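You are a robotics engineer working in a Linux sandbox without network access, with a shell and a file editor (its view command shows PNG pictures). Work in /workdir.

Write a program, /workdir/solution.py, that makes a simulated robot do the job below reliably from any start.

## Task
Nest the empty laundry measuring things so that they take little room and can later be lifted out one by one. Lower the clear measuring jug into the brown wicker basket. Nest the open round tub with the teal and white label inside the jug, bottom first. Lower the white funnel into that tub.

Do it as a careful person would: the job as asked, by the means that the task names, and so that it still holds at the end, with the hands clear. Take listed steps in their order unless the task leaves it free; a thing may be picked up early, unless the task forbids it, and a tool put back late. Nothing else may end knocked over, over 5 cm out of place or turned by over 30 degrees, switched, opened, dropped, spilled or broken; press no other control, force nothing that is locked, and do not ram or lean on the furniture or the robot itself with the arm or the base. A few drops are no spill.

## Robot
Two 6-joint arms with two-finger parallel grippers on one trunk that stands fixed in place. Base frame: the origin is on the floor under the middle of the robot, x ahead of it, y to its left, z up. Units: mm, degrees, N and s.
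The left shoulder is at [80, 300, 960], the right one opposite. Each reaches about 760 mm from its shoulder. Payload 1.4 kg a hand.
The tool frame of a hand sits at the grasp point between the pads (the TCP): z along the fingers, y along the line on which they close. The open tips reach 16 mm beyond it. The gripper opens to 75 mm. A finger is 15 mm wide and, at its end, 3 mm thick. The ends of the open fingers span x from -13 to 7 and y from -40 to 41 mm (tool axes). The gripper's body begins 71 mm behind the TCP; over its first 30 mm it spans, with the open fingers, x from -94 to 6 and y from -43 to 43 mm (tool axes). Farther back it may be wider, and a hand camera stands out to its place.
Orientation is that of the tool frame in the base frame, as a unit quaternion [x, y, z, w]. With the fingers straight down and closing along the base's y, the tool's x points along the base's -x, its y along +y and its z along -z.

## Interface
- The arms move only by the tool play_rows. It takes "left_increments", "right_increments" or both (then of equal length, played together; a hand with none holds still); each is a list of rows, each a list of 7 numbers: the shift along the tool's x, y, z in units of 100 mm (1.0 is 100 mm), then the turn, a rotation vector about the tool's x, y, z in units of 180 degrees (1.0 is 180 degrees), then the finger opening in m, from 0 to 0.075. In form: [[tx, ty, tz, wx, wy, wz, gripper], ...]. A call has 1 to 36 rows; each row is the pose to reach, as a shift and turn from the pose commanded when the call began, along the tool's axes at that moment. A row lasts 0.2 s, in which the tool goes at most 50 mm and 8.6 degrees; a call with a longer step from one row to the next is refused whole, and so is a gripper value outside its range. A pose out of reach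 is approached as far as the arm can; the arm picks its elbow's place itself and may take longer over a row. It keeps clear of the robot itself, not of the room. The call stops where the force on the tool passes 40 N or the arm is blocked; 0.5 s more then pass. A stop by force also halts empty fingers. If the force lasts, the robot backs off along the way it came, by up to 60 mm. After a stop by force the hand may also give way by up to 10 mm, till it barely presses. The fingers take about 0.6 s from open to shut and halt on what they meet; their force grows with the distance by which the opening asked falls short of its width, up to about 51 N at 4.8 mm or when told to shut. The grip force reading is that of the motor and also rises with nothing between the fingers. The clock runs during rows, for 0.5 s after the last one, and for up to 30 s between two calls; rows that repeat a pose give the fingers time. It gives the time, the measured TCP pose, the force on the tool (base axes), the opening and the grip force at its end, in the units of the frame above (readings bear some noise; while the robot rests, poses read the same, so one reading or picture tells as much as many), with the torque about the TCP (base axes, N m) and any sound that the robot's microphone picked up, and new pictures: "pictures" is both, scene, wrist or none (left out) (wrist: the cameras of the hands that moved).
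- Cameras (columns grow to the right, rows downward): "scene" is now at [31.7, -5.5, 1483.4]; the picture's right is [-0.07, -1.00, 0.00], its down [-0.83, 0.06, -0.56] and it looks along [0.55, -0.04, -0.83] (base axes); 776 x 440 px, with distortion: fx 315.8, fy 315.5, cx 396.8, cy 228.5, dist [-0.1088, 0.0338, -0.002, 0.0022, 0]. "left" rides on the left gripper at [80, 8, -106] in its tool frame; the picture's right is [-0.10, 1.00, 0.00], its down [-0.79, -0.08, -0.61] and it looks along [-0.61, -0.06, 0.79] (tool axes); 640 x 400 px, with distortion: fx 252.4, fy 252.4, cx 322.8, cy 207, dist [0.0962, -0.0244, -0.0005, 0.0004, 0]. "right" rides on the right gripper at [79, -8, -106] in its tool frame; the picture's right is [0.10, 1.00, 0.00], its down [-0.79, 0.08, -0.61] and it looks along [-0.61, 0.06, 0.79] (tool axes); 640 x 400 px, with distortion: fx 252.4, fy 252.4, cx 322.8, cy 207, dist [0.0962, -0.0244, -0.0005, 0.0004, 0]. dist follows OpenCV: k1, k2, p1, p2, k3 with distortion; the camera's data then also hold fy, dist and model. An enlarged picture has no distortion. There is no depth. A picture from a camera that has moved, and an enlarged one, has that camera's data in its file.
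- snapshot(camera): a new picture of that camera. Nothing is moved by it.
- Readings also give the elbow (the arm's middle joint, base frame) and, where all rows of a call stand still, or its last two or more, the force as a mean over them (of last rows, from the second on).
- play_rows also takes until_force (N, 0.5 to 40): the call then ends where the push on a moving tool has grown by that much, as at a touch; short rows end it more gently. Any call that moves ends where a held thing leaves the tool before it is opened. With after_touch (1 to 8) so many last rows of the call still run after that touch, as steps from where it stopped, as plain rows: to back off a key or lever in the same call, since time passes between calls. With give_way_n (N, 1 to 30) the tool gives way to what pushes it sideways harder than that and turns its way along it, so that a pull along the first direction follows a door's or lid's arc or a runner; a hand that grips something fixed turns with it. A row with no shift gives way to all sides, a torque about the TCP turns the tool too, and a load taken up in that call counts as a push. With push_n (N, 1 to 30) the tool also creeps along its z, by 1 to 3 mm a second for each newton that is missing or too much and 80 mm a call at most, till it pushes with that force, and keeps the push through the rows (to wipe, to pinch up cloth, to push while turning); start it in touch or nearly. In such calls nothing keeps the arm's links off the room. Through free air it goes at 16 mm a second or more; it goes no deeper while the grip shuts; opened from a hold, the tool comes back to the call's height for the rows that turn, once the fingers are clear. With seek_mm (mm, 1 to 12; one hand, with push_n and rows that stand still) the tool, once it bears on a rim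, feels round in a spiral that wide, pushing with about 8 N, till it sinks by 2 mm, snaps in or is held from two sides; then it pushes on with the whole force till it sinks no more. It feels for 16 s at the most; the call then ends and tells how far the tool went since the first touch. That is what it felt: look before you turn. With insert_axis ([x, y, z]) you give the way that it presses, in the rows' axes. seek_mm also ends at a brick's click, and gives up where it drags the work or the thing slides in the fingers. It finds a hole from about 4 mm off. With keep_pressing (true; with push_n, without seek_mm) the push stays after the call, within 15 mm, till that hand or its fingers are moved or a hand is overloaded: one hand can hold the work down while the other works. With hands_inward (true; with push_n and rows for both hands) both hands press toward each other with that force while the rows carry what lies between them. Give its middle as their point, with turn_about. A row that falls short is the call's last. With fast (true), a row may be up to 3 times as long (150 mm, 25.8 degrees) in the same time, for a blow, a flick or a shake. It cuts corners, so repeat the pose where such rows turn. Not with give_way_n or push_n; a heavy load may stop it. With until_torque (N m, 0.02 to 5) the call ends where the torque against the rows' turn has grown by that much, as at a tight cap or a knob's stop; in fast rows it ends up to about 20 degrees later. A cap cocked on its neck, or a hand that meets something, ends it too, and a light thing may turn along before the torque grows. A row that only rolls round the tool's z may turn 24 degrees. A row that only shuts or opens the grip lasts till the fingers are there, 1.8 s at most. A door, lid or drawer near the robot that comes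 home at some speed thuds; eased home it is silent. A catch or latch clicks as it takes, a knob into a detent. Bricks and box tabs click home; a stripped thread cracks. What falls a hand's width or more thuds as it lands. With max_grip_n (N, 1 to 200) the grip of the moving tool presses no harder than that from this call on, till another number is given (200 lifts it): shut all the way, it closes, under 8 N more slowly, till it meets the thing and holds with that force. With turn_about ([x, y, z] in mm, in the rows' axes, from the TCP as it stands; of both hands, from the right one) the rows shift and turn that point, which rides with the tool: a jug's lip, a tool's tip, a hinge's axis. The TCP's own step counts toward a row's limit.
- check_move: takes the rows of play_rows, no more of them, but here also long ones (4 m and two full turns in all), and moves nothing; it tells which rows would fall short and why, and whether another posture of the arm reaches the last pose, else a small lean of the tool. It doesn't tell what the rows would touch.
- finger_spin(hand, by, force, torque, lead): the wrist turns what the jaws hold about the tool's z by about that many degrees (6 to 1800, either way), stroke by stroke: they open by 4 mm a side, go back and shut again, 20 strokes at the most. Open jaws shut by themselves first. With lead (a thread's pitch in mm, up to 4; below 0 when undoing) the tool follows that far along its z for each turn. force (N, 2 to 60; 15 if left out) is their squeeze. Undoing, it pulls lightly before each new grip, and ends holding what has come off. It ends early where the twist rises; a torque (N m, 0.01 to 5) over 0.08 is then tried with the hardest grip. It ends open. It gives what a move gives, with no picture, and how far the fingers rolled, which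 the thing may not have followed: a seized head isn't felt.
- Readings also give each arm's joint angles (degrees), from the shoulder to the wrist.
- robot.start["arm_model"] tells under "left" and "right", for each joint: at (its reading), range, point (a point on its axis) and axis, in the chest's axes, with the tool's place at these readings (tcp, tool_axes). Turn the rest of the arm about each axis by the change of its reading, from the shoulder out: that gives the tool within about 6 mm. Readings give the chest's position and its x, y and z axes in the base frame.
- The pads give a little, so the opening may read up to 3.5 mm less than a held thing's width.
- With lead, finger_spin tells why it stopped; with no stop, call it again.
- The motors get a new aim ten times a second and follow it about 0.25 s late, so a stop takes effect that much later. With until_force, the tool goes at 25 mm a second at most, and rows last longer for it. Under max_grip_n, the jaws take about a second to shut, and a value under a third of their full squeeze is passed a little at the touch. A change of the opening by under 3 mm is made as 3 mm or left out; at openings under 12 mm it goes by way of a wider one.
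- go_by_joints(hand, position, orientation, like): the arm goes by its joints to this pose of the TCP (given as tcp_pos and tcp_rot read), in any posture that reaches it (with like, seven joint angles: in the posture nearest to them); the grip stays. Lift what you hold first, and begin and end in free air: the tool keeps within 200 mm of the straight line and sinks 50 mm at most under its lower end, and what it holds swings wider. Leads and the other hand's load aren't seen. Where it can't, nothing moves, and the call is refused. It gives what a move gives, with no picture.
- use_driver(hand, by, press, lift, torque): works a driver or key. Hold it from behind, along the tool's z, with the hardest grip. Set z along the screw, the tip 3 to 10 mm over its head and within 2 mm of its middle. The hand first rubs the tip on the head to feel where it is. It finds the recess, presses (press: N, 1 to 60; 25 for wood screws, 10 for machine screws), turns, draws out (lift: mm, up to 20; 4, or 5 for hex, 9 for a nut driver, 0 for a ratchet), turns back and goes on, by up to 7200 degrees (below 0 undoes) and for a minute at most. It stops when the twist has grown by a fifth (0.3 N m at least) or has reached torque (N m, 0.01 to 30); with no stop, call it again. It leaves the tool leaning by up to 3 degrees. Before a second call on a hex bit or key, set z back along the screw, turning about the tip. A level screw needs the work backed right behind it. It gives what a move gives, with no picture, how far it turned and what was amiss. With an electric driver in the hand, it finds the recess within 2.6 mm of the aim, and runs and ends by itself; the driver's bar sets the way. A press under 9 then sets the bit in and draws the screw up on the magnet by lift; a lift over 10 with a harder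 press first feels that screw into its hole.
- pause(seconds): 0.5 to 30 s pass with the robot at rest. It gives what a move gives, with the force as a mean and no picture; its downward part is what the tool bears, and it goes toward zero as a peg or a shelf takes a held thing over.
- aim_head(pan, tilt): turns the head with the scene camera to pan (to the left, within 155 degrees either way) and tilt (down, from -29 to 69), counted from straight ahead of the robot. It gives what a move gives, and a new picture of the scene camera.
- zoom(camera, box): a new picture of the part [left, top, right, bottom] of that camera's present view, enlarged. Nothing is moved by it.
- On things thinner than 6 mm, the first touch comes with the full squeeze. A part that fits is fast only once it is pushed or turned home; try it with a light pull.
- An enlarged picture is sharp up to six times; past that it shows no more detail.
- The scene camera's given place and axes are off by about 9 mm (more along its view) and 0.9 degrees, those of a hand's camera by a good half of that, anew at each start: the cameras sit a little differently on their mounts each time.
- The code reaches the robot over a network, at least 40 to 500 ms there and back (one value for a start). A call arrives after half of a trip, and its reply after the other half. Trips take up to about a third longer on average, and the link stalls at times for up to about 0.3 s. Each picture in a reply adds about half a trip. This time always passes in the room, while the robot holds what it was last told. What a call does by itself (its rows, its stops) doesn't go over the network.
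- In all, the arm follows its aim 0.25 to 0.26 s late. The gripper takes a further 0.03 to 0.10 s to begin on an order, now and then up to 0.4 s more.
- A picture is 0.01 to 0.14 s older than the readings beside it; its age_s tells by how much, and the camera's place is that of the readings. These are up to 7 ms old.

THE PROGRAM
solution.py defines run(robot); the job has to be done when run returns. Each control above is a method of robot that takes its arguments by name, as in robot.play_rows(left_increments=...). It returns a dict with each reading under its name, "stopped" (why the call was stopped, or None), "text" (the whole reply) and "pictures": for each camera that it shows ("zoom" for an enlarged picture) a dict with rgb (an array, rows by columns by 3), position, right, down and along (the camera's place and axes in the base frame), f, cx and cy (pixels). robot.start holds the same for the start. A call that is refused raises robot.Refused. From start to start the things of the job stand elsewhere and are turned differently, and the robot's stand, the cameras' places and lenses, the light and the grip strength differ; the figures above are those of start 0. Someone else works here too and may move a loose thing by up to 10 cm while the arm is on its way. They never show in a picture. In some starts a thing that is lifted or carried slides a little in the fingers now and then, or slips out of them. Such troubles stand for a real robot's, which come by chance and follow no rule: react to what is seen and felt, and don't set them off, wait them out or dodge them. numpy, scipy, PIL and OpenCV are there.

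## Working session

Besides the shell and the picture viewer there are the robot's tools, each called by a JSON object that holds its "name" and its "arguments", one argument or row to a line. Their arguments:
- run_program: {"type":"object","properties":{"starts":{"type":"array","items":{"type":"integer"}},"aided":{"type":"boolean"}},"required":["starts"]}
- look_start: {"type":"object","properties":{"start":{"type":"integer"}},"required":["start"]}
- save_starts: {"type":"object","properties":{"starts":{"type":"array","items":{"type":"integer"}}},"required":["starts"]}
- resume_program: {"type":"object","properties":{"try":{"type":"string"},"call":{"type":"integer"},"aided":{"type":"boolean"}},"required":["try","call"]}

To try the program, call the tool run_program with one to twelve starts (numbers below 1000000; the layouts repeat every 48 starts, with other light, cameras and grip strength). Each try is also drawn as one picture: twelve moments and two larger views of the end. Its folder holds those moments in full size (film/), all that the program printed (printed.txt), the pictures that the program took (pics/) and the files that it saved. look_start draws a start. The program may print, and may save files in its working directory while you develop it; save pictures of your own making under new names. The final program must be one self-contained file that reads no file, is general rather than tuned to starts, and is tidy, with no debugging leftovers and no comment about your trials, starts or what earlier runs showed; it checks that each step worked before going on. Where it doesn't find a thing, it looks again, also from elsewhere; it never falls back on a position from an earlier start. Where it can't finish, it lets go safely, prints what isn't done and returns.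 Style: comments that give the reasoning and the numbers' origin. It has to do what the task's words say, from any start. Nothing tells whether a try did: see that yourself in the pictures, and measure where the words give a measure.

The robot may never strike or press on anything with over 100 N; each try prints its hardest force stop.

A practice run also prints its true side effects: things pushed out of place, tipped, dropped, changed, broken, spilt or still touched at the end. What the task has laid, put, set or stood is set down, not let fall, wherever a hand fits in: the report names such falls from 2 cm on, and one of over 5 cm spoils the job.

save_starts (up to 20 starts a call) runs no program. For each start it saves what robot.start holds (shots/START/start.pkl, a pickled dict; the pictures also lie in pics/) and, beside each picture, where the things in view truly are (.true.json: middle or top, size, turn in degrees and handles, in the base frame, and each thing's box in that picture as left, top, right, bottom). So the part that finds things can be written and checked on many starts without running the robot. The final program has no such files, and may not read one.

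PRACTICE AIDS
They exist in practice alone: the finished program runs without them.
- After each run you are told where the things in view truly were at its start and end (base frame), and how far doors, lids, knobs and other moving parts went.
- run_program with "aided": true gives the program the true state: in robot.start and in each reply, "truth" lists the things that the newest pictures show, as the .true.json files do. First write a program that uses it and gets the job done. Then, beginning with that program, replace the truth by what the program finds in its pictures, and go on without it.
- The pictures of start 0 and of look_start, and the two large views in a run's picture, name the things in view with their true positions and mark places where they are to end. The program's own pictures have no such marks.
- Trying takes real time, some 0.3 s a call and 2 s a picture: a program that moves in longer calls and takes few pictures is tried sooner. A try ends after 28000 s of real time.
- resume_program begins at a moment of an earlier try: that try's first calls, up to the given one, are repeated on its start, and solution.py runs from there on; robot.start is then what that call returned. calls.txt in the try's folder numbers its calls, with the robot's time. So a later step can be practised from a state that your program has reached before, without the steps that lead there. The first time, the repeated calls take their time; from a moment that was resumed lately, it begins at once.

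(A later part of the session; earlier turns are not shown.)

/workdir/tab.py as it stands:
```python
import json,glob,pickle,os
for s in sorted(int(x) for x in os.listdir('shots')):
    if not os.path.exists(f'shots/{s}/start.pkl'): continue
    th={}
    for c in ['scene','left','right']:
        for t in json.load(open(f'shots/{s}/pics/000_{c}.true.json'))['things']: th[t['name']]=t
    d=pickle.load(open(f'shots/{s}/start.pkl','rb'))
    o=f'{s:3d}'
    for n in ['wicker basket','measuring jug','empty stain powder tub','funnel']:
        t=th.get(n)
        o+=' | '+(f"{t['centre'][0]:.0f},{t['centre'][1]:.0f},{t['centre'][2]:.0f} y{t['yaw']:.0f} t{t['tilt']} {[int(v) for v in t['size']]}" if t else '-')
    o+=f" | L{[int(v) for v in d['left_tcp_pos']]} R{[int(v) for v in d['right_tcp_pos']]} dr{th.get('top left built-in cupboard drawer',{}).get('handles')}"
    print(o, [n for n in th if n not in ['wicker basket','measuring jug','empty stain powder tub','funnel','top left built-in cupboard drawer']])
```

```bash
cd /workdir && ls . dev runs && cat dev/p1_vision.py
```

```text
.:
dev
pics
runs
shots
solution.py
start0
tab.py

dev:
base.py
exp1.py
exp2.py
exp3.py
exp4.py
exp5.py
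kin.py
mont.py
ov.py
p1_vision.py
reach.py
t1.py
t2.py
t3.py
t4.py
t5.py
vt.py

runs:
002_start1
004_start3
005_start0
006_start0
007_start0
008_start0
009_start1
009_start11
009_start13
009_start18
009_start2
009_start25
009_start3
009_start4
009_start5
009_start6
009_start7
009_start9
010_start0
010_start12
010_start14
010_start17
010_start19
010_start26
010_start28
010_start8
# ---------------------------------------------------------------- pictures

UP = np.array([0.0, 0.0, 1.0])


def level(degrees):
    """The level unit vector(s) at this bearing."""
    a = np.radians(degrees)
    return np.stack([np.cos(a), np.sin(a), np.zeros_like(a)], -1)


def bearing(v):
    return np.degrees(np.arctan2(v[..., 1], v[..., 0]))


def wrap(degrees):
    return (degrees + 180) % 360 - 180


def turn(vector):
    """The rotation matrix of a rotation vector in degrees."""
    return Rotation.from_rotvec(vector, degrees=True).as_matrix()


class Pose:
    """A place and a turn. A thing's own frame has its origin under its axis, z up the
    axis and x toward its handle or tab."""

    def __init__(self, p, R=None):
        self.p = np.array(p, float)
        self.R = np.eye(3) if R is None else np.array(R, float)

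    def __call__(self, points):
        return np.asarray(points) @ self.R.T + self.p

    def __mul__(self, other):
        return Pose(self(other.p), self.R @ other.R)

    def inverse(self):
        return Pose(-self.p @ self.R, self.R.T)

    def shifted(self, shift):
        return Pose(self.p + shift, self.R)

    def turned(self, vector, about):
        R = turn(vector)
        return Pose(about + R @ (self.p - about), R @ self.R)

    @property
    def tilt(self):
        return np.degrees(np.arccos(np.clip(self.R[2, 2], -1, 1)))

    @property
    def yaw(self):
        return bearing(self.R[:, 0])


class Picture:
    """A camera's picture, with the camera's geometry and the picture's edges."""

    def __init__(self, data):
        self.eye = np.array(data["position"], float)
        self.axes = np.array([data["right"], data["down"], data["along"]], float)
        self.focal = np.array([data["f"], data.get("fy", data["f"])])
        self.centre = np.array([data["cx"], data["cy"]])
        self.dist = data.get("dist", np.zeros(5))
        self.rgb = data["rgb"].astype(np.float32)
        self.height, self.width = self.rgb.shape[:2]
        # Logarithms make contrast independent of the light; the two colour differences
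        # ignore shadows and carry the jug's faint green.
        r, g, b = np.log(self.rgb + 8).transpose(2, 0, 1)
        self.layers = [(r + g + b) / 3, r - g, g - b]
        self.fields = {}

    def project(self, points):
        v = (points - self.eye) @ self.axes.T
        depth = np.maximum(v[..., 2], 1.0)
        x, y = v[..., 0] / depth, v[..., 1] / depth
        k1, k2, p1, p2 = self.dist[:4]
        rr = np.minimum(x * x + y * y, 3.0)  # the lens model folds back far outside the picture
        gain = 1 + k1 * rr + k2 * rr * rr
        bent = [x * gain + 2 * p1 * x * y + p2 * (rr + 2 * x * x),
                y * gain + 2 * p2 * x * y + p1 * (rr + 2 * y * y)]
        return np.stack(bent, -1) * self.focal + self.centre

    def scale(self, point):
        """Pixels to a millimetre at this point."""
        return self.focal[0] / max((point - self.eye) @ self.axes[2], 1.0)

    def holds(self, pixels):
        return ((pixels > 1) & (pixels < [self.width - 2, self.height - 2])).all(-1)

    def sample(self, image, pixels):
        at = np.rint(pixels).astype(int)
        return image[at[..., 1].clip(0, self.height - 1), at[..., 0].clip(0, self.width - 1)]

    def edges(self, blur):
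        """Each pixel's edge normal as a complex number of twice its angle, so that steps and
        lines of either sign count alike. Its size nears 1 once the contrast is well over
        the grain: the faint jug then weighs as much as a tile joint."""
        blur = 2 ** (np.round(2 * np.log2(max(blur, 1.0))) / 2)
        if blur not in self.fields:
            doubled, energy = 0, 0
            for layer in self.layers:
                soft = cv2.GaussianBlur(layer, (0, 0), blur)
                slope = cv2.Sobel(soft, -1, 1, 0) + 1j * cv2.Sobel(soft, -1, 0, 1)
                slope /= np.percentile(np.abs(slope[::3, ::3]), 20) + 1e-4
                doubled, energy = doubled + slope ** 2, energy + np.abs(slope) ** 2
            self.fields[blur] = doubled / (energy + GRAIN), np.sqrt(energy)
        return self.fields[blur]


GRAIN = 60.0


# ---------------------------------------------------------------- outlines
# An outline is an array of short strokes [stroke, end, xyz] in the thing's own frame, as
# seen from an eye given in that frame.

def strokes(path, spacing=4.0):
    path = np.asarray(path, float)
    run = np.r_[0, np.cumsum(np.linalg.norm(np.diff(path, axis=0), axis=1))]
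    at = np.linspace(0, run[-1], max(2, int(run[-1] / spacing) + 1))
    points = np.stack([np.interp(at, run, path[:, k]) for k in range(3)], -1)
    return np.stack([points[:-1], points[1:]], 1)


def arc(radius, z, start=0.0, end=360.0, spacing=4.0):
    return strokes(radius * level(np.linspace(start, end, 90)) + z * UP, spacing)


def facing(eye, low, high):
    """The bearings between which a cone through two (radius, z) circles faces the eye."""
    slope = (high[0] - low[0]) / (high[1] - low[1])
    cosine = (low[0] + slope * (eye[2] - low[1])) / max(np.hypot(*eye[:2]), 1e-6)
    half = np.degrees(np.arccos(np.clip(cosine, -1, 1)))
    return bearing(eye) - half, bearing(eye) + half


def flanks(eye, low, high, spacing=4.0):
    """The two straight sides of such a cone's silhouette."""
    return np.concatenate([strokes([r * level(a) + z * UP for r, z in (low, high)], spacing)
                           for a in facing(eye, low, high)])


def match(picture, outline, poses, blur):
    """How well the outline lies along the picture's edges at each pose: 0 by chance, 1 at best."""
    field = picture.edges(blur * picture.scale(poses[len(poses) // 2].p))[0]
    scores = []
    for pose in poses:
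        ends = picture.project(pose(outline(pose.inverse()(picture.eye))))
        scores.append(agreement(picture, field, ends))
    return np.array(scores)


def agreement(picture, field, ends):
    middle, way = ends.mean(-2), (ends[..., 1, :] - ends[..., 0, :]) @ [1, 1j]
    along = -(picture.sample(field, middle) * np.conj(way / (np.abs(way) + 1e-9)) ** 2).real
    shown = picture.holds(middle)
    return (along * shown).sum(-1) / np.maximum(shown.sum(-1), 0.6 * shown.shape[-1])


def sweep(picture, outline, pose, shifts, blur):
    """The match of one outline at many shifts that are too small to change its look."""
    field = picture.edges(blur * picture.scale(pose.p))[0]
    ends = pose(outline(pose.inverse()(picture.eye)))
    return agreement(picture, field, picture.project(ends + shifts[:, None, None]))


def fit(picture, outline, prior, about, spread, start=None, reach=4.0):
    """Pull an outline onto the picture's edges. spread is how far the prior may be off:
    x, y, z in mm, then turns round these axes through the point `about`, in degrees.
    Returns the pose and its match."""
    spread = np.maximum(np.array(spread, float), 1e-3)
    start = start or prior
    pivot = prior.inverse()(about)
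    x = np.r_[start(pivot) - about, Rotation.from_matrix(start.R @ prior.R.T).as_rotvec(degrees=True)]

    def posed(x):
        return prior.turned(x[3:], about).shifted(x[:3])

    scale = picture.scale(about)
    taps = np.linspace(-2.5, 2.5, 21)
    for width in np.geomspace(reach * scale, max(0.6 * scale, 1.0), 12):
        field, strength = picture.edges(min(width / 2.5, 0.8 * scale))
        own = outline(posed(x).inverse()(picture.eye))
        ends = picture.project(posed(x)(own))
        middle, way = ends.mean(1), (ends[:, 1] - ends[:, 0]) @ [1, 1j]
        way /= np.abs(way) + 1e-9
        normal = np.stack([-way.imag, way.real], -1)
        # Each stroke looks to both sides for edges that run its way, and is drawn to their
        # mean; one that finds none, being hidden or faint, pulls only weakly.
        across = middle[:, None] + (taps * width)[:, None] * normal[:, None]
        along = -(picture.sample(field, across) * np.conj(way[:, None]) ** 2).real
        crest = picture.sample(strength, across)
        vote = along.clip(0) ** 4 * crest / (crest.max(1, keepdims=True) + 1e-9) * np.exp(-taps ** 2 / 2)
        total = vote.sum(1)
        offset = vote @ (taps * width) / (total + 1e-9)
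        weight = total / (total + 1.0) * picture.holds(middle) / width ** 2
        slopes = np.stack([((picture.project(posed(x + step)(own.mean(1))) - picture.project(posed(x)(own.mean(1))))
                            * normal).sum(-1) * 10 for step in 0.1 * np.eye(6)], -1)
        weight *= 0.5  # neighbouring strokes err together
        x = x + np.linalg.solve((slopes.T * weight) @ slopes + np.diag(spread ** -2),
                                (slopes.T * weight) @ offset * 1.3 - x / spread ** 2)
    return posed(x), match(picture, outline, [posed(x)], 0.7)[0]
```

```bash
cd /workdir && cat dev/base.py dev/vt.py dev/t4.py dev/t5.py
```

```text
import pickle
import numpy as np
from scipy.spatial.transform import Rotation as Rot, Slerp
DOWN=np.diag([-1.,1,-1])
BASE={'left':np.array([60.,300]),'right':np.array([60.,-300])}
def ori(head,pitch): return Rot.from_euler('ZY',[head,-pitch],degrees=True).as_matrix()@DOWN
class Dev:
    def __init__(s,robot):
        s.r=robot; s.last=robot.start; s.grip={'left':.075,'right':.075}; s.n=0; s.truth={}; s.note(robot.start)
    def note(s,rep):
        for t in rep.get('truth') or []:
            if isinstance(t,dict): s.truth[t['name']]=t
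        if 'left_tcp_pos' in rep or 'right_tcp_pos' in rep: s.last={**s.last,**rep}
        return rep
    def pose(s,h): return np.array(s.last[h+'_tcp_pos']),Rot.from_quat(s.last[h+'_tcp_rot']).as_matrix()
    def rows(s,h,p,R,n=None,step=35):
        p0,R0=s.pose(h); d=R0.T@(np.array(p)-p0); w=Rot.from_matrix(R0.T@R).as_rotvec(degrees=True)
        n=n or max(2,int(np.ceil(max(np.linalg.norm(d)/step,np.linalg.norm(w)/7))))
        return [[*(d*k/n/100).tolist(),*(w*k/n/180).tolist(),s.grip[h]] for k in range(1,n+1)]
    def go(s,h,p,R,step=35,**kw):
        rep=s.note(s.r.play_rows(**{h+'_increments':s.rows(h,p,R,step=step)},**kw))
        p1,R1=s.pose(h)
        print(h,'go',np.round(p),'err',np.round(p1-p,1),np.round(Rot.from_matrix(R1@R.T).as_rotvec(degrees=True),1),'F',rep[h+'_force'],rep['stopped'])
        return rep
    def setgrip(s,h,g,**kw):
        s.grip[h]=g
        rep=s.note(s.r.play_rows(**{h+'_increments':[[0,0,0,0,0,0,g]]*2},**kw))
        print(h,'grip',g,rep[h+'_opening'],rep[h+'_gripper_force']); return rep
    def save(s,tag,rep):
        s.note(rep); s.n+=1
        pickle.dump({'rep':rep,'last':{k:v for k,v in s.last.items() if k!='pictures'},'truth':dict(s.truth)},open(f'{s.n:03d}_{tag}.pkl','wb')); return rep
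    def snap(s,cam,tag): return s.save(tag,s.r.snapshot(camera=cam))
    def proj(s,pic,P):
        d=np.array(P)-pic['position']; x=d@pic['right']/(d@pic['along']); y=d@pic['down']/(d@pic['along'])
        k=pic.get('dist',[0,0]); r=x*x+y*y; g=1+k[0]*r+k[1]*r*r
        return pic['cx']+pic['f']*x*g,pic['cy']+pic['f']*y*g
    def zoom(s,cam,pic,P,half,tag):
        u,v=s.proj(pic,P); H,W=pic['rgb'].shape[:2]
        box=[int(max(0,u-half)),int(max(0,v-half)),int(min(W,u+half)),int(min(H,v+half))]
        return s.save(tag,s.r.zoom(camera=cam,box=box))
import sys,glob,pickle,numpy as np,cv2
from scipy.spatial.transform import Rotation
for f in sorted(glob.glob('/workdir/dev/p[12]_*.py')): exec(open(f).read())
def ld(f):
    d=pickle.load(open(f,'rb')); return d,Picture(list(d['rep']['pictures'].values())[0])
NAME={'jug':'measuring jug','tub':'empty stain powder tub','funnel':'funnel','basket':'wicker basket'}
def truepose(d,n):
    t=d['truth'][NAME[n]]; c=np.array(t['centre']); c[2]=t['foot_top_z'][0]
    return Pose(c-{'jug':15,'funnel':7.5}.get(n,0)*level(t['yaw']),turn(t['yaw']*UP))
def draw(pic,items,S=1,gamma=1,crop=None):
    im=cv2.resize((255*(pic.rgb/255)**gamma).astype(np.uint8),None,fx=S,fy=S,interpolation=cv2.INTER_CUBIC)
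    for outline,pose,col in items:
        e=pic.project(pose(outline(pose.inverse()(pic.eye)))).mean(1)*S+(S-1)/2
        for u,v in e:
            if abs(u)<5000 and abs(v)<5000: cv2.circle(im,(int(u*16),int(v*16)),14,col,-1,cv2.LINE_AA,4)
    if crop is not None:
        u,v=(pic.project(crop[0])*S).astype(int); h=int(crop[1]*pic.scale(crop[0])*S)
        im=cv2.getRectSubPix(im,(2*h,2*h),(float(u),float(v)))
    return im
def sheet(ims,cols,w,h=None,out='/tmp/m.png'):
    ims=[cv2.resize(i,(w,h or int(w*i.shape[0]/i.shape[1])),interpolation=cv2.INTER_AREA) for i in ims]
    H=max(i.shape[0] for i in ims); W=np.zeros((H*((len(ims)+cols-1)//cols),w*cols,3),np.uint8)
    for k,i in enumerate(ims): W[H*(k//cols):H*(k//cols)+i.shape[0],w*(k%cols):w*(k%cols+1)]=i
    cv2.imwrite(out,W[...,::-1])
def grid(r,s):
    g=np.arange(-r,r+.1,s); return np.stack(np.meshgrid(g,g,[0.]),-1).reshape(-1,3)
from vt import *
from scipy.optimize import least_squares
def jug(eye,lo=(50.5,2.5),hi=(59.5,145)): return np.concatenate([arc(60,145,-135,135),flanks(eye,lo,hi),arc(*lo,*facing(eye,lo,hi))])
def tub(eye,lo=(47,2.5),hi=(52.5,125)): return np.concatenate([arc(51.6,125),flanks(eye,lo,hi),arc(*lo,*facing(eye,lo,hi)),arc(51.8,110.5,*facing(eye,lo,hi))])
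def fun(eye,a=(36,6),b=(8.5,51.5),c=(6,85)): return np.concatenate([arc(37.5,1,*facing(eye,a,b),spacing=3),flanks(eye,a,b,3),flanks(eye,b,c,2),arc(4.8,85,spacing=2)])
def rays(pic,px):
    K=np.array([[pic.focal[0],0,pic.centre[0]],[0,pic.focal[1],pic.centre[1]],[0,0,1]])
    n=cv2.undistortPointsIter(px.reshape(-1,1,2).astype(np.float64),K,np.array(pic.dist,float),None,None,(3,30,1e-8)).reshape(-1,2)
    return np.c_[n,np.ones(len(n))]
def mount(pic,e): return pic.eye+e[:3]@pic.axes, turn(e[3:])@pic.axes
def calib(pics,Z=752):
    xs,ys=np.arange(450,1500,3.),np.arange(-800,500,3.)
    G=np.stack(np.meshgrid(xs,ys,[Z]),-1)[:,:,0]
    tops=[]
    for p in pics:
        px=p.project(G).astype(np.float32); g=cv2.remap(p.layers[0],px[...,0],px[...,1],cv2.INTER_CUBIC)
        g=cv2.GaussianBlur(g,(0,0),1)-cv2.GaussianBlur(g,(0,0),8)
        tops.append((np.clip(128+300*g,0,255).astype(np.uint8),p.holds(px)))
    c=cv2.goodFeaturesToTrack(tops[-1][0],400,.03,9,mask=tops[-1][1].astype(np.uint8),blockSize=7)
    pairs=[]
    w=lambda c: np.c_[xs[0]+3*c[:,0],ys[0]+3*c[:,1],np.full(len(c),Z)]
    for p,(t,ok) in zip(pics[:-1],tops):
        m,st,_=cv2.calcOpticalFlowPyrLK(tops[-1][0],t,c,None,winSize=(21,21),maxLevel=2)
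        b,st2,_=cv2.calcOpticalFlowPyrLK(t,tops[-1][0],m,None,winSize=(21,21),maxLevel=2)
        k=(st[:,0]>0)&(np.linalg.norm(b-c,axis=2)[:,0]<.3)&p.holds(p.project(w(m[:,0])))
        pairs.append((p,(w(c[k,0])-pics[-1].eye)@pics[-1].axes.T,(w(m[k,0])-p.eye)@p.axes.T))
    def ground(p,e,r):
        eye,ax=mount(p,e); d=r@ax; return eye+d*((Z-eye[2])/d[:,2:])
    def res(e):
        return np.concatenate([(ground(pics[-1],e,a)-ground(p,e,b))[:,:2].ravel() for p,a,b in pairs]+[e/[8,8,12,1,1,1]*.8])
    r=least_squares(res,np.zeros(6),loss='soft_l1',f_scale=.5); r=least_squares(res,r.x,loss='cauchy',f_scale=.7)
    return r.x,[len(p[1]) for p in pairs],np.median(np.abs(r.fun))
if __name__=='__main__':
  for s in (0,8,12,14,17,19,26,28):
    pics=[ld(f)[1] for f in sorted(glob.glob(f'/workdir/runs/010_start{s}/*head.pkl'))]
    e,n,med=calib([pics[int(i)] for i in sys.argv[1]]); print(s,e.round(2),n,med.round(2))
    for cal in (0,1):
      o_=''
      for n,o in (('jug',jug),('tub',tub),('funnel',fun)):
        d,pic=ld(glob.glob(f'/workdir/runs/010_start{s}/*_z_{n}.pkl')[0]); P=truepose(d,n); g=grid(30,2)
        if cal:
            eye,ax=mount(pics[-1],e); pic.axes=pic.axes@pics[-1].axes.T@ax; pic.eye=eye
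        sc=sweep(pic,o,P,g,1.2); Q,m=fit(pic,o,P,P.p+60*UP,[30,30,0,0,0,0],P.shifted(g[sc.argmax()])); Q2,m=fit(pic,o,P,P.p+60*UP,[30,30,15,0,0,0],Q)
        o_+=f'  {n} {(Q.p-P.p)[:2].round(1)} dz{(Q2.p-P.p)[2]:.0f} {m:.2f}'
      print('   ',o_)
from t4 import *
def caled(s,pat):
    pics=[ld(f)[1] for f in sorted(glob.glob(f'/workdir/runs/010_start{s}/*head.pkl'))]
    e=calib(pics)[0]; out=[]
    for f in sorted(glob.glob(f'/workdir/runs/010_start{s}/{pat}')):
        d,pic=ld(f); eye,ax=mount(pics[-1],e); pic.axes=pic.axes@pics[-1].axes.T@ax; pic.eye=eye; out.append((d,pic))
    return out
def rz(data,rs,zs,part):
    M=np.zeros((len(zs),len(rs)))
    for pic,P in data:
        F,S=pic.edges(1.0); eye=P.inverse()(pic.eye); b=bearing(eye)
        for i,z in enumerate(zs):
            for j,r in enumerate(rs):
                o=arc(r,z,*{'near':(b-80,b+80),'all':(0,360),'rim':(-130,130),'wide':(b-115,b+115)}[part],spacing=2)
                e=pic.project(P(o)); way=(e[:,1]-e[:,0])@[1,1j]; m=e.mean(1)
                M[i,j]+=(-(pic.sample(F,m)*np.conj(way/abs(way))**2).real*np.log1p(pic.sample(S,m))).mean()
    return M/len(data)
def peaks(M,rs,zs):
    from scipy.ndimage import maximum_filter
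    k=np.argwhere((M==maximum_filter(M,5))); k=sorted(k,key=lambda a:-M[tuple(a)])[:4]
    return [(float(rs[j]),float(zs[i]),round(float(M[i,j]),2)) for i,j in k]
def fl(data,z0,z1,r0s,r1s):
    M=np.zeros((len(r1s),len(r0s)))
    for pic,P in data:
        F,S=pic.edges(1.0); eye=P.inverse()(pic.eye)
        for i,r1 in enumerate(r1s):
            for j,r0 in enumerate(r0s):
                e=pic.project(P(flanks(eye,(r0,z0),(r1,z1),2))); way=(e[:,1]-e[:,0])@[1,1j]; m=e.mean(1)
                M[i,j]+=(-(pic.sample(F,m)*np.conj(way/abs(way))**2).real*np.log1p(pic.sample(S,m))).mean()
    return peaks(M/len(data),r0s,r1s)
if __name__=='__main__':
  D={n:[] for n in ('jug','tub','funnel')}; A=lambda a,b,s=.5:np.arange(a,b+.01,s)
  for s in (0,8,12,14,17,19,26,28):
    for n,o in (('jug',jug),('tub',tub),('funnel',fun)):
        d,pic=caled(s,f'*_z_{n}.pkl')[0]; P=truepose(d,n); D[n].append([pic,P,fit(pic,o,P,P.p,[3,3,0,0,0,0],None,2)[0]])
  for n in D:
    # keep the sideways correction only
    for e in D[n]:
        u=level(bearing(e[1].p-e[0].eye)+90); e[1]=e[1].shifted(u*((e[2].p-e[1].p)@u)*(n!='jug')); e.pop()
    # jug axis offset check
  for n,nm,rs,zs,part in (('jug','rim',A(56,63),A(140,150),'rim'),('jug','base',A(45,56),A(-2,12),'near'),('tub','rim',A(49,55),A(121,129),'all'),('tub','stripe',A(48,54),A(106,116),'near'),('tub','base',A(42,50),A(-2,10),'near'),
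     ('funnel','mouth',A(33,41),A(-2,10),'wide'),('funnel','tip',A(3,9),A(81,89),'all')):
    print(n,nm,peaks(rz(D[n],rs,zs,part),rs,zs))
  print('jug fl',fl(D['jug'],0,145,A(47,56),A(56,63)));print('tub fl',fl(D['tub'],0,125,A(42,50),A(49,55)))
  print('cone',fl(D['funnel'],6,50,A(33,40),A(7,14)));print('spout',fl(D['funnel'],54,85,A(6,11),A(4,9)))
```

```bash
cd /workdir && cat dev/exp2.py dev/exp5.py dev/kin.py; python3 tab.py 2>/dev/null | head -40
```

```text
def uv(a): return np.array([np.cos(np.radians(a)),np.sin(np.radians(a))])
def headto(h,c): d=np.array(c[:2])-BASE[h]; return np.degrees(np.arctan2(d[1],d[0]))
def wrap(a): return (a+180)%360-180
def run(robot):
    D=Dev(robot); T=D.truth
    def park(h):
        sg=1 if h=='left' else -1
        D.go(h,[*(BASE[h]+170*uv(30*sg)),980],ori(30*sg,15))
    def settle(h,p,R):
        D.go(h,p,R); D.go(h,p,R)
    def show(n): 
        D.note(robot.snapshot(camera='scene')); print('   TRUE',{k:v for k,v in T[n].items() if k not in('size','box')})
    for h in ('left','right'):
        p,R=D.pose(h); D.go(h,p+[0,0,90],ori(0,10)); park(h)
    pic=D.save('scene',robot.aim_head(pan=0,tilt=55))['pictures']['scene']
    B=np.array(T['wicker basket']['centre']); spot=B[:2]+[-10,-50]
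    D.zoom('scene',pic,[*spot,900],60,'z_empty')
    J=T['measuring jug']; c=np.array(J['centre'][:2])-15*uv(J['yaw'])
    h='right'; hd=headto(h,c); side=-1
    hd=max([hd+o for o in (0,-15,15,-30,30)],key=lambda a:min(45,abs(wrap(a+90*side-J['yaw'])),abs(wrap(a+90*side-J['yaw']-180))))
    g=c+59*uv(hd+90*side); P=35
    D.grip[h]=.05
    settle(h,[*g,945],ori(hd,P)); D.snap(h,'w_jug_pre')
    settle(h,[*g,887],ori(hd,P)); D.snap(h,'w_jug_at')
    D.setgrip(h,0); D.snap(h,'w_jug_shut'); show('measuring jug')
    D.go(h,[*g,1045],ori(hd,P)); D.snap(h,'w_jug_held'); show('measuring jug')
    h2=headto(h,spot); g=spot+59*uv(h2+90*side)
    D.go(h,[*g,1045],ori(h2,P)); D.zoom('scene',pic,[*spot,950],80,'z_jug_over')
    D.go(h,[*g,915],ori(h2,P)); show('measuring jug')
    for z in (905,899,893,887,881): 
        D.go(h,[*g,z],ori(h2,P)); show('measuring jug')
    D.setgrip(h,.04); show('measuring jug')
    D.go(h,[*g,960],ori(h2,P)); D.snap(h,'w_jug_placed'); D.go(h,[*(g-100*uv(h2)),1000],ori(h2,20)); D.snap(h,'w_jug_placed'); park(h)
    D.zoom('scene',pic,[*spot,900],60,'z_jug_in')
    J=T['measuring jug']; spot=np.array(J['centre'][:2])-15*uv(J['yaw']); ztop=J['foot_top_z'][1]
    h='left'; c=np.array(T['empty stain powder tub']['centre'][:2]); hd=headto(h,c); side=1; P=30
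    D.go(h,[*(c-40*uv(hd)),960],ori(hd,5)); D.snap(h,'w_tub_top')
    g=c+51*uv(hd+90*side); D.grip[h]=.05
    settle(h,[*g,925],ori(hd,P)); D.snap(h,'w_tub_pre')
    settle(h,[*g,872],ori(hd,P))
    D.setgrip(h,0); D.snap(h,'w_tub_shut'); show('empty stain powder tub')
    D.go(h,[*g,1045],ori(hd,P)); D.snap(h,'w_tub_held'); show('empty stain powder tub')
    h2=headto(h,spot); g=spot+51*uv(h2+90*side)
    settle(h,[*g,1045],ori(h2,P)); D.zoom('scene',pic,[*spot,950],70,'z_tub_over'); D.snap(h,'w_tub_over'); show('empty stain powder tub')
    g=g+spot-T['empty stain powder tub']['centre'][:2]
    for z in (1040,980,930,915,905,897,890,883):
        D.go(h,[*g,z],ori(h2,P)); show('empty stain powder tub'); print('   jug',T['measuring jug']['centre'],T['measuring jug']['tilt'])
    D.zoom('scene',pic,[*spot,900],60,'z_tub_low'); D.snap(h,'w_tub_low')
    D.grip[h]=.012; g=g-5*uv(h2+90*side); D.go(h,[*g,D.pose(h)[0][2]],ori(h2,P)); show('empty stain powder tub')
    D.go(h,[*g,980],ori(h2,P)); D.snap(h,'w_tub_placed');  park(h); show('empty stain powder tub')
    D.zoom('scene',pic,[*spot,900],60,'z_tub_in')
    spot=np.array(T['empty stain powder tub']['centre'][:2])
    h='right'; F=T['funnel']; c=np.array(F['centre'][:2])-7.5*uv(F['yaw']); hd=headto(h,c); D.grip[h]=.05
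    settle(h,[*c,890],ori(hd,P)); D.snap(h,'w_fun_pre')
    settle(h,[*c,828],ori(hd,P)); D.snap(h,'w_fun_at')
    D.setgrip(h,0); D.snap(h,'w_fun_shut'); show('funnel')
    D.go(h,[*(c-60*uv(hd)),1010],ori(hd,P+5)); D.snap(h,'w_fun_held'); show('funnel')
    h2=headto(h,spot); g=spot
    settle(h,[*g,1000],ori(h2,P)); D.zoom('scene',pic,[*spot,950],70,'z_fun_over'); D.snap(h,'w_fun_over'); show('funnel')
    g=g+spot-T['funnel']['centre'][:2]
    for z in (995,930,890,870,860,852,845,838):
        D.go(h,[*g,z],ori(h2,P)); D.snap(h,'w_fun_down'); print('   F',T['funnel'],T['empty stain powder tub']['centre'])
    D.setgrip(h,.025); D.go(h,[*g,980],ori(h2,P));  D.snap(h,'w_fun_placed'); park(h)
    D.zoom('scene',pic,[*spot,900],60,'z_fun_in')
def print(*a): pass
def uv(a): return np.array([np.cos(np.radians(a)),np.sin(np.radians(a))])
def headto(h,c): d=np.array(c[:2])-BASE[h]; return np.degrees(np.arctan2(d[1],d[0]))
def run(robot):
    D=Dev(robot); T=D.truth
    def park(h):
        sg=1 if h=='left' else -1; D.grip[h]=.02
        D.go(h,[*(BASE[h]+160*uv(50*sg)),960],ori(50*sg,10)); D.grip[h]=.075
    for h in ('left','right'):
        p,R=D.pose(h); D.go(h,p+[0,0,90],ori(0,15)); park(h)
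    for a,b in ((-35,40),(35,40),(0,20),(0,68),(0,55)):
        pic=D.save('head',robot.aim_head(pan=a,tilt=b))['pictures']['scene']
    for i,b in enumerate(([150,140,450,310],[370,140,670,310])): D.save(f'tile{i}',robot.zoom(camera='scene',box=b))
    for n,half in (('measuring jug',55),('funnel',37),('empty stain powder tub',42),('wicker basket',62)):
        D.zoom('scene',pic,T[n]['centre'],half,'z_'+n.split()[-1])
    for h,n,z in (('right','measuring jug',985),('right','funnel',935),('left','empty stain powder tub',965)):
        c=np.array(T[n]['centre'][:2])
        if n=='measuring jug': c=c-15*uv(T[n]['yaw'])
        hd=headto(h,c); r=np.linalg.norm(c-BASE[h])-50
        pitch=max(12,20+(r-(500-(z-985)*.55)+15)/4.8)
        D.go(h,[*(c-50*uv(hd)),z],ori(hd,pitch))
        rep=D.snap(h,'w_'+n.split()[-1])
        if n=='measuring jug': D.save('wz_jug',robot.zoom(camera=h,box=[120,0,520,250]))
        D.go(h,[*(c-90*uv(hd)),985],ori(hd,pitch+5))
import numpy as np, pickle
from scipy.spatial.transform import Rotation as Rot
from scipy.optimize import least_squares
class Kin:
    def __init__(s, m, chest=(0,0,960)):
        s.at=np.array(m['at']); s.rng=np.array(m['range']); s.pt=np.array(m['point'])+chest; s.ax=np.array(m['axis'])
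        s.tcp=np.array(m['tcp'])+chest; s.R0=np.array(m['tool_axes']).T
        s.idx=[i for i in range(7) if s.rng[i,1]>s.rng[i,0]]
    def fk(s,q,all=False):
        R=np.eye(3); t=np.zeros(3); pts=[]
        for i in s.idx:
            pts.append(R@s.pt[i]+t)
            Ri=Rot.from_rotvec(s.ax[i]*np.radians(q[i]-s.at[i])).as_matrix()
            t=t+R@(s.pt[i]-Ri@s.pt[i]); R=R@Ri
        if all: return pts
        return R@s.tcp+t, R@s.R0
    def ik(s,p,R,q0=None):
        q=np.array(s.at if q0 is None else q0,float)
        def f(x):
            q[s.idx]=x; a,B=s.fk(q)
            return np.r_[a-p, 300*Rot.from_matrix(B@R.T).as_rotvec()]
        lo,hi=s.rng[s.idx].T
        r=least_squares(f,np.clip(q[s.idx],lo+.1,hi-.1),bounds=(lo,hi))
        q[s.idx]=r.x
        return q,np.linalg.norm(r.fun)
DOWN=np.diag([-1.,1,-1])
if __name__=='__main__':
    d=pickle.load(open('shots/0/start.pkl','rb'))
    K=Kin(d['arm_model']['right'])
    for z in [830,900,1000,1060,1100,1150,1200]:
        o=f'{z}: '
        for r in range(200,800,50):
            q,e=K.ik(np.array([r,-300,z]),DOWN)
            o+=f' {r}:'+(f'{q[4]:.0f}/{q[3]:.0f}' if e<1 else '--')
        print(o)
    print('yaw 180')
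    for yaw in [0,45,90,115]:
      for z in [900,1060]:
        o=f'yaw{yaw} {z}: '
        for r in range(400,800,25):
            q,e=K.ik(np.array([r,-300,z]),Rot.from_euler('z',yaw,degrees=True).as_matrix()@DOWN)
            o+=f' {r}:'+(f'{q[4]:.0f}' if e<1 else '--')
        print(o)
    for pitch in [10,20,30]:
      for z in [900,1060,1100]:
        o=f'pitch{pitch} {z}: '
        for r in range(500,850,25):
            q,e=K.ik(np.array([r,-300,z]),Rot.from_euler('y',-pitch,degrees=True).as_matrix()@DOWN)
            o+=f' {r}:'+(f'{q[4]:.0f}' if e<1 else '--')
        print(o)
  0 | 467,22,815 y96 t0 [360, 250, 130] | 464,-292,822 y149 t0 [173, 120, 145] | 513,313,813 y-12 t0 [104, 104, 125] | 579,-550,792 y86 t0 [90, 75, 85] | L[397, 300, 885] R[305, -300, 884] dr[[381.0, 313.0, 574.0]] []
  1 | 500,50,815 y-90 t0 [360, 250, 130] | 496,-316,822 y-84 t0 [173, 120, 145] | 572,372,813 y179 t0 [104, 104, 125] | 518,-516,792 y79 t0 [90, 75, 85] | L[396, 299, 884] R[296, -568, 889] dr[[381.0, 363.0, 574.0]] []
  2 | 432,13,815 y-83 t0 [360, 250, 130] | 463,-282,822 y162 t0 [173, 120, 145] | 441,421,813 y178 t0 [104, 104, 125] | 473,-542,792 y6 t0 [90, 75, 85] | L[398, 299, 885] R[306, -299, 884] dr[[331.0, 363.0, 574.0]] []
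  3 | 550,200,815 y-90 t0 [360, 250, 130] | 597,-131,822 y92 t0 [173, 120, 145] | 454,466,813 y-92 t0 [104, 104, 125] | 488,-382,792 y29 t0 [90, 75, 85] | L[393, 300, 891] R[397, -300, 884] drNone []
  4 | 550,0,815 y-90 t0 [360, 250, 130] | 512,-282,822 y-4 t0 [173, 120, 145] | 616,273,813 y-106 t0 [104, 104, 125] | 455,-475,792 y-90 t0 [90, 75, 85] | L[397, 299, 886] R[397, -298, 885] dr[[431.0, 313.0, 574.0]] []
  5 | 500,0,815 y-90 t0 [360, 250, 130] | 453,-284,822 y-90 t0 [173, 120, 145] | 526,416,813 y-85 t0 [104, 104, 125] | 430,-568,792 y-150 t0 [90, 75, 85] | L[397, 300, 885] R[302, -299, 884] dr[[381.0, 313.0, 574.0]] []
  6 | 450,100,815 y-90 t0 [360, 250, 130] | 437,-197,822 y-74 t0 [173, 120, 145] | 474,394,813 y-109 t0 [104, 104, 125] | 491,-407,792 y-105 t0 [90, 75, 85] | L[396, 301, 885] R[397, -301, 884] dr[[331.0, 413.0, 574.0]] []
  7 | 505,11,815 y89 t0 [360, 250, 130] | 581,-282,822 y-163 t0 [173, 120, 145] | 538,385,813 y9 t0 [104, 104, 125] | 551,-573,792 y-70 t0 [90, 75, 85] | L[399, 298, 885] R[397, -299, 884] dr[[431.0, 313.0, 574.0]] []
  8 | 500,0,815 y-90 t0 [360, 250, 130] | 504,-291,822 y104 t0 [173, 120, 145] | 532,356,813 y-62 t0 [104, 104, 125] | 507,-570,792 y-1 t0 [90, 75, 85] | L[397, 299, 885] R[282, -576, 887] dr[[381.0, 313.0, 574.0]] []
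  9 | 550,0,815 y-90 t0 [360, 250, 130] | 519,-274,822 y-172 t0 [173, 120, 145] | 548,260,813 y77 t0 [104, 104, 125] | 589,-483,792 y68 t0 [90, 75, 85] | L[397, 302, 885] R[283, -576, 888] dr[[431.0, 313.0, 574.0]] []
 10 | 500,50,815 y-90 t0 [360, 250, 130] | 508,-282,822 y165 t0 [173, 120, 145] | 476,365,813 y-118 t0 [104, 104, 125] | 551,-526,792 y143 t0 [90, 75, 85] | L[393, 299, 890] R[295, -565, 886] dr[[381.0, 363.0, 574.0]] []
 11 | 500,150,815 y-90 t0 [360, 250, 130] | 433,-188,822 y63 t0 [173, 120, 145] | 414,546,813 y139 t0 [104, 104, 125] | 550,-391,792 y72 t0 [90, 75, 85] | L[396, 300, 884] R[306, -298, 884] dr[[381.0, 463.0, 574.0]] []
 12 | 500,-12,815 y-89 t0 [360, 250, 130] | 524,-386,822 y-18 t0 [173, 120, 145] | 569,470,813 y162 t0 [104, 104, 125] | 482,-538,792 y14 t0 [90, 75, 85] | L[397, 297, 885] R[290, -572, 888] dr[[381.0, 363.0, 574.0]] []
 13 | 550,100,815 y-90 t0 [360, 250, 130] | 590,-210,822 y-82 t0 [173, 120, 145] | 616,514,813 y-162 t0 [104, 104, 125] | 450,-460,792 y55 t0 [90, 75, 85] | L[397, 299, 885] R[394, -300, 884] dr[[431.0, 413.0, 574.0]] []
 14 | 450,50,815 y-90 t0 [360, 250, 130] | 467,-316,822 y-84 t0 [173, 120, 145] | 479,320,813 y126 t0 [104, 104, 125] | 404,-477,792 y-73 t0 [90, 75, 85] | L[398, 297, 885] R[285, -573, 886] dr[[331.0, 363.0, 574.0]] ['grey trousers']
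 16 | 472,106,815 y-99 t0 [360, 250, 130] | 441,-245,822 y-165 t0 [173, 120, 145] | 441,425,813 y-20 t0 [104, 104, 125] | 421,-521,792 y-42 t0 [90, 75, 85] | L[397, 300, 886] R[305, -301, 884] dr[[381.0, 363.0, 574.0]] []
 17 | 534,-1,815 y-97 t0 [360, 250, 130] | 566,-317,822 y156 t0 [173, 120, 145] | 609,363,813 y118 t0 [104, 104, 125] | 444,-540,792 y2 t0 [90, 75, 85] | L[397, 299, 885] R[289, -574, 887] dr[[431.0, 313.0, 574.0]] []
 18 | 635,130,815 y-93 t0 [360, 250, 130] | 590,-187,822 y-17 t0 [173, 120, 145] | 577,437,813 y173 t0 [104, 104, 125] | 569,-471,792 y-54 t0 [90, 75, 85] | L[398, 299, 885] R[399, -299, 884] drNone []
 19 | 550,100,815 y-90 t0 [360, 250, 130] | 535,-208,822 y24 t0 [173, 120, 145] | 496,377,813 y134 t0 [104, 104, 125] | 621,-405,792 y-115 t0 [90, 75, 85] | L[399, 302, 885] R[397, -299, 884] dr[[431.0, 413.0, 574.0]] []
 20 | 550,0,815 y-90 t0 [360, 250, 130] | 495,-275,822 y-16 t0 [173, 120, 145] | 524,316,813 y-148 t0 [104, 104, 125] | - | L[397, 302, 885] R[306, -300, 884] dr[[431.0, 313.0, 574.0]] []
 22 | 500,100,815 y-90 t0 [360, 250, 130] | 418,-218,822 y-82 t0 [173, 120, 145] | 464,497,813 y-115 t0 [104, 104, 125] | 451,-412,792 y-71 t0 [90, 75, 85] | L[402, 304, 896] R[304, -302, 884] dr[[381.0, 413.0, 574.0]] []
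 23 | 500,50,815 y-90 t0 [360, 250, 130] | 484,-279,822 y28 t0 [173, 120, 145] | 506,316,813 y54 t0 [104, 104, 125] | 576,-480,792 y95 t0 [90, 75, 85] | L[396, 302, 885] R[305, -299, 883] dr[[381.0, 363.0, 574.0]] []
 24 | 460,91,815 y-89 t0 [360, 250, 130] | 467,-259,822 y-39 t0 [173, 120, 145] | 443,435,813 y-146 t0 [104, 104, 125] | 463,-489,792 y-84 t0 [90, 75, 85] | L[306, 302, 885] R[306, -297, 884] dr[[381.0, 413.0, 574.0]] []
 25 | 433,123,815 y96 t0 [360, 250, 130] | 359,-227,822 y-88 t0 [173, 120, 145] | 522,404,813 y-1 t0 [104, 104, 125] | 503,-483,792 y104 t0 [90, 75, 85] | L[396, 300, 884] R[495, -299, 873] dr[[331.0, 413.0, 574.0]] []
 26 | 535,93,815 y-85 t0 [360, 250, 130] | 529,-228,822 y-84 t0 [173, 120, 145] | 621,362,813 y-97 t0 [104, 104, 125] | 594,-417,792 y49 t0 [90, 75, 85] | L[305, 300, 884] R[398, -299, 884] drNone []
 27 | 478,181,815 y-83 t0 [360, 250, 130] | 509,-131,822 y16 t0 [173, 120, 145] | 429,486,813 y-156 t0 [104, 104, 125] | 495,-443,792 y-5 t0 [90, 75, 85] | L[305, 302, 884] R[397, -301, 884] dr[[381.0, 463.0, 574.0]] []
 28 | 550,0,815 y-90 t0 [360, 250, 130] | 532,-380,822 y-141 t0 [173, 120, 145] | 606,273,813 y-127 t0 [104, 104, 125] | 574,-553,792 y46 t0 [90, 75, 85] | L[396, 302, 885] R[267, -590, 884] dr[[431.0, 313.0, 574.0]] []
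 29 | 486,77,815 y-96 t0 [360, 250, 130] | 496,-238,822 y175 t0 [173, 120, 145] | 425,430,813 y-42 t0 [104, 104, 125] | 540,-458,792 y-164 t0 [90, 75, 85] | L[305, 299, 884] R[396, -299, 884] dr[[381.0, 413.0, 574.0]] []
```

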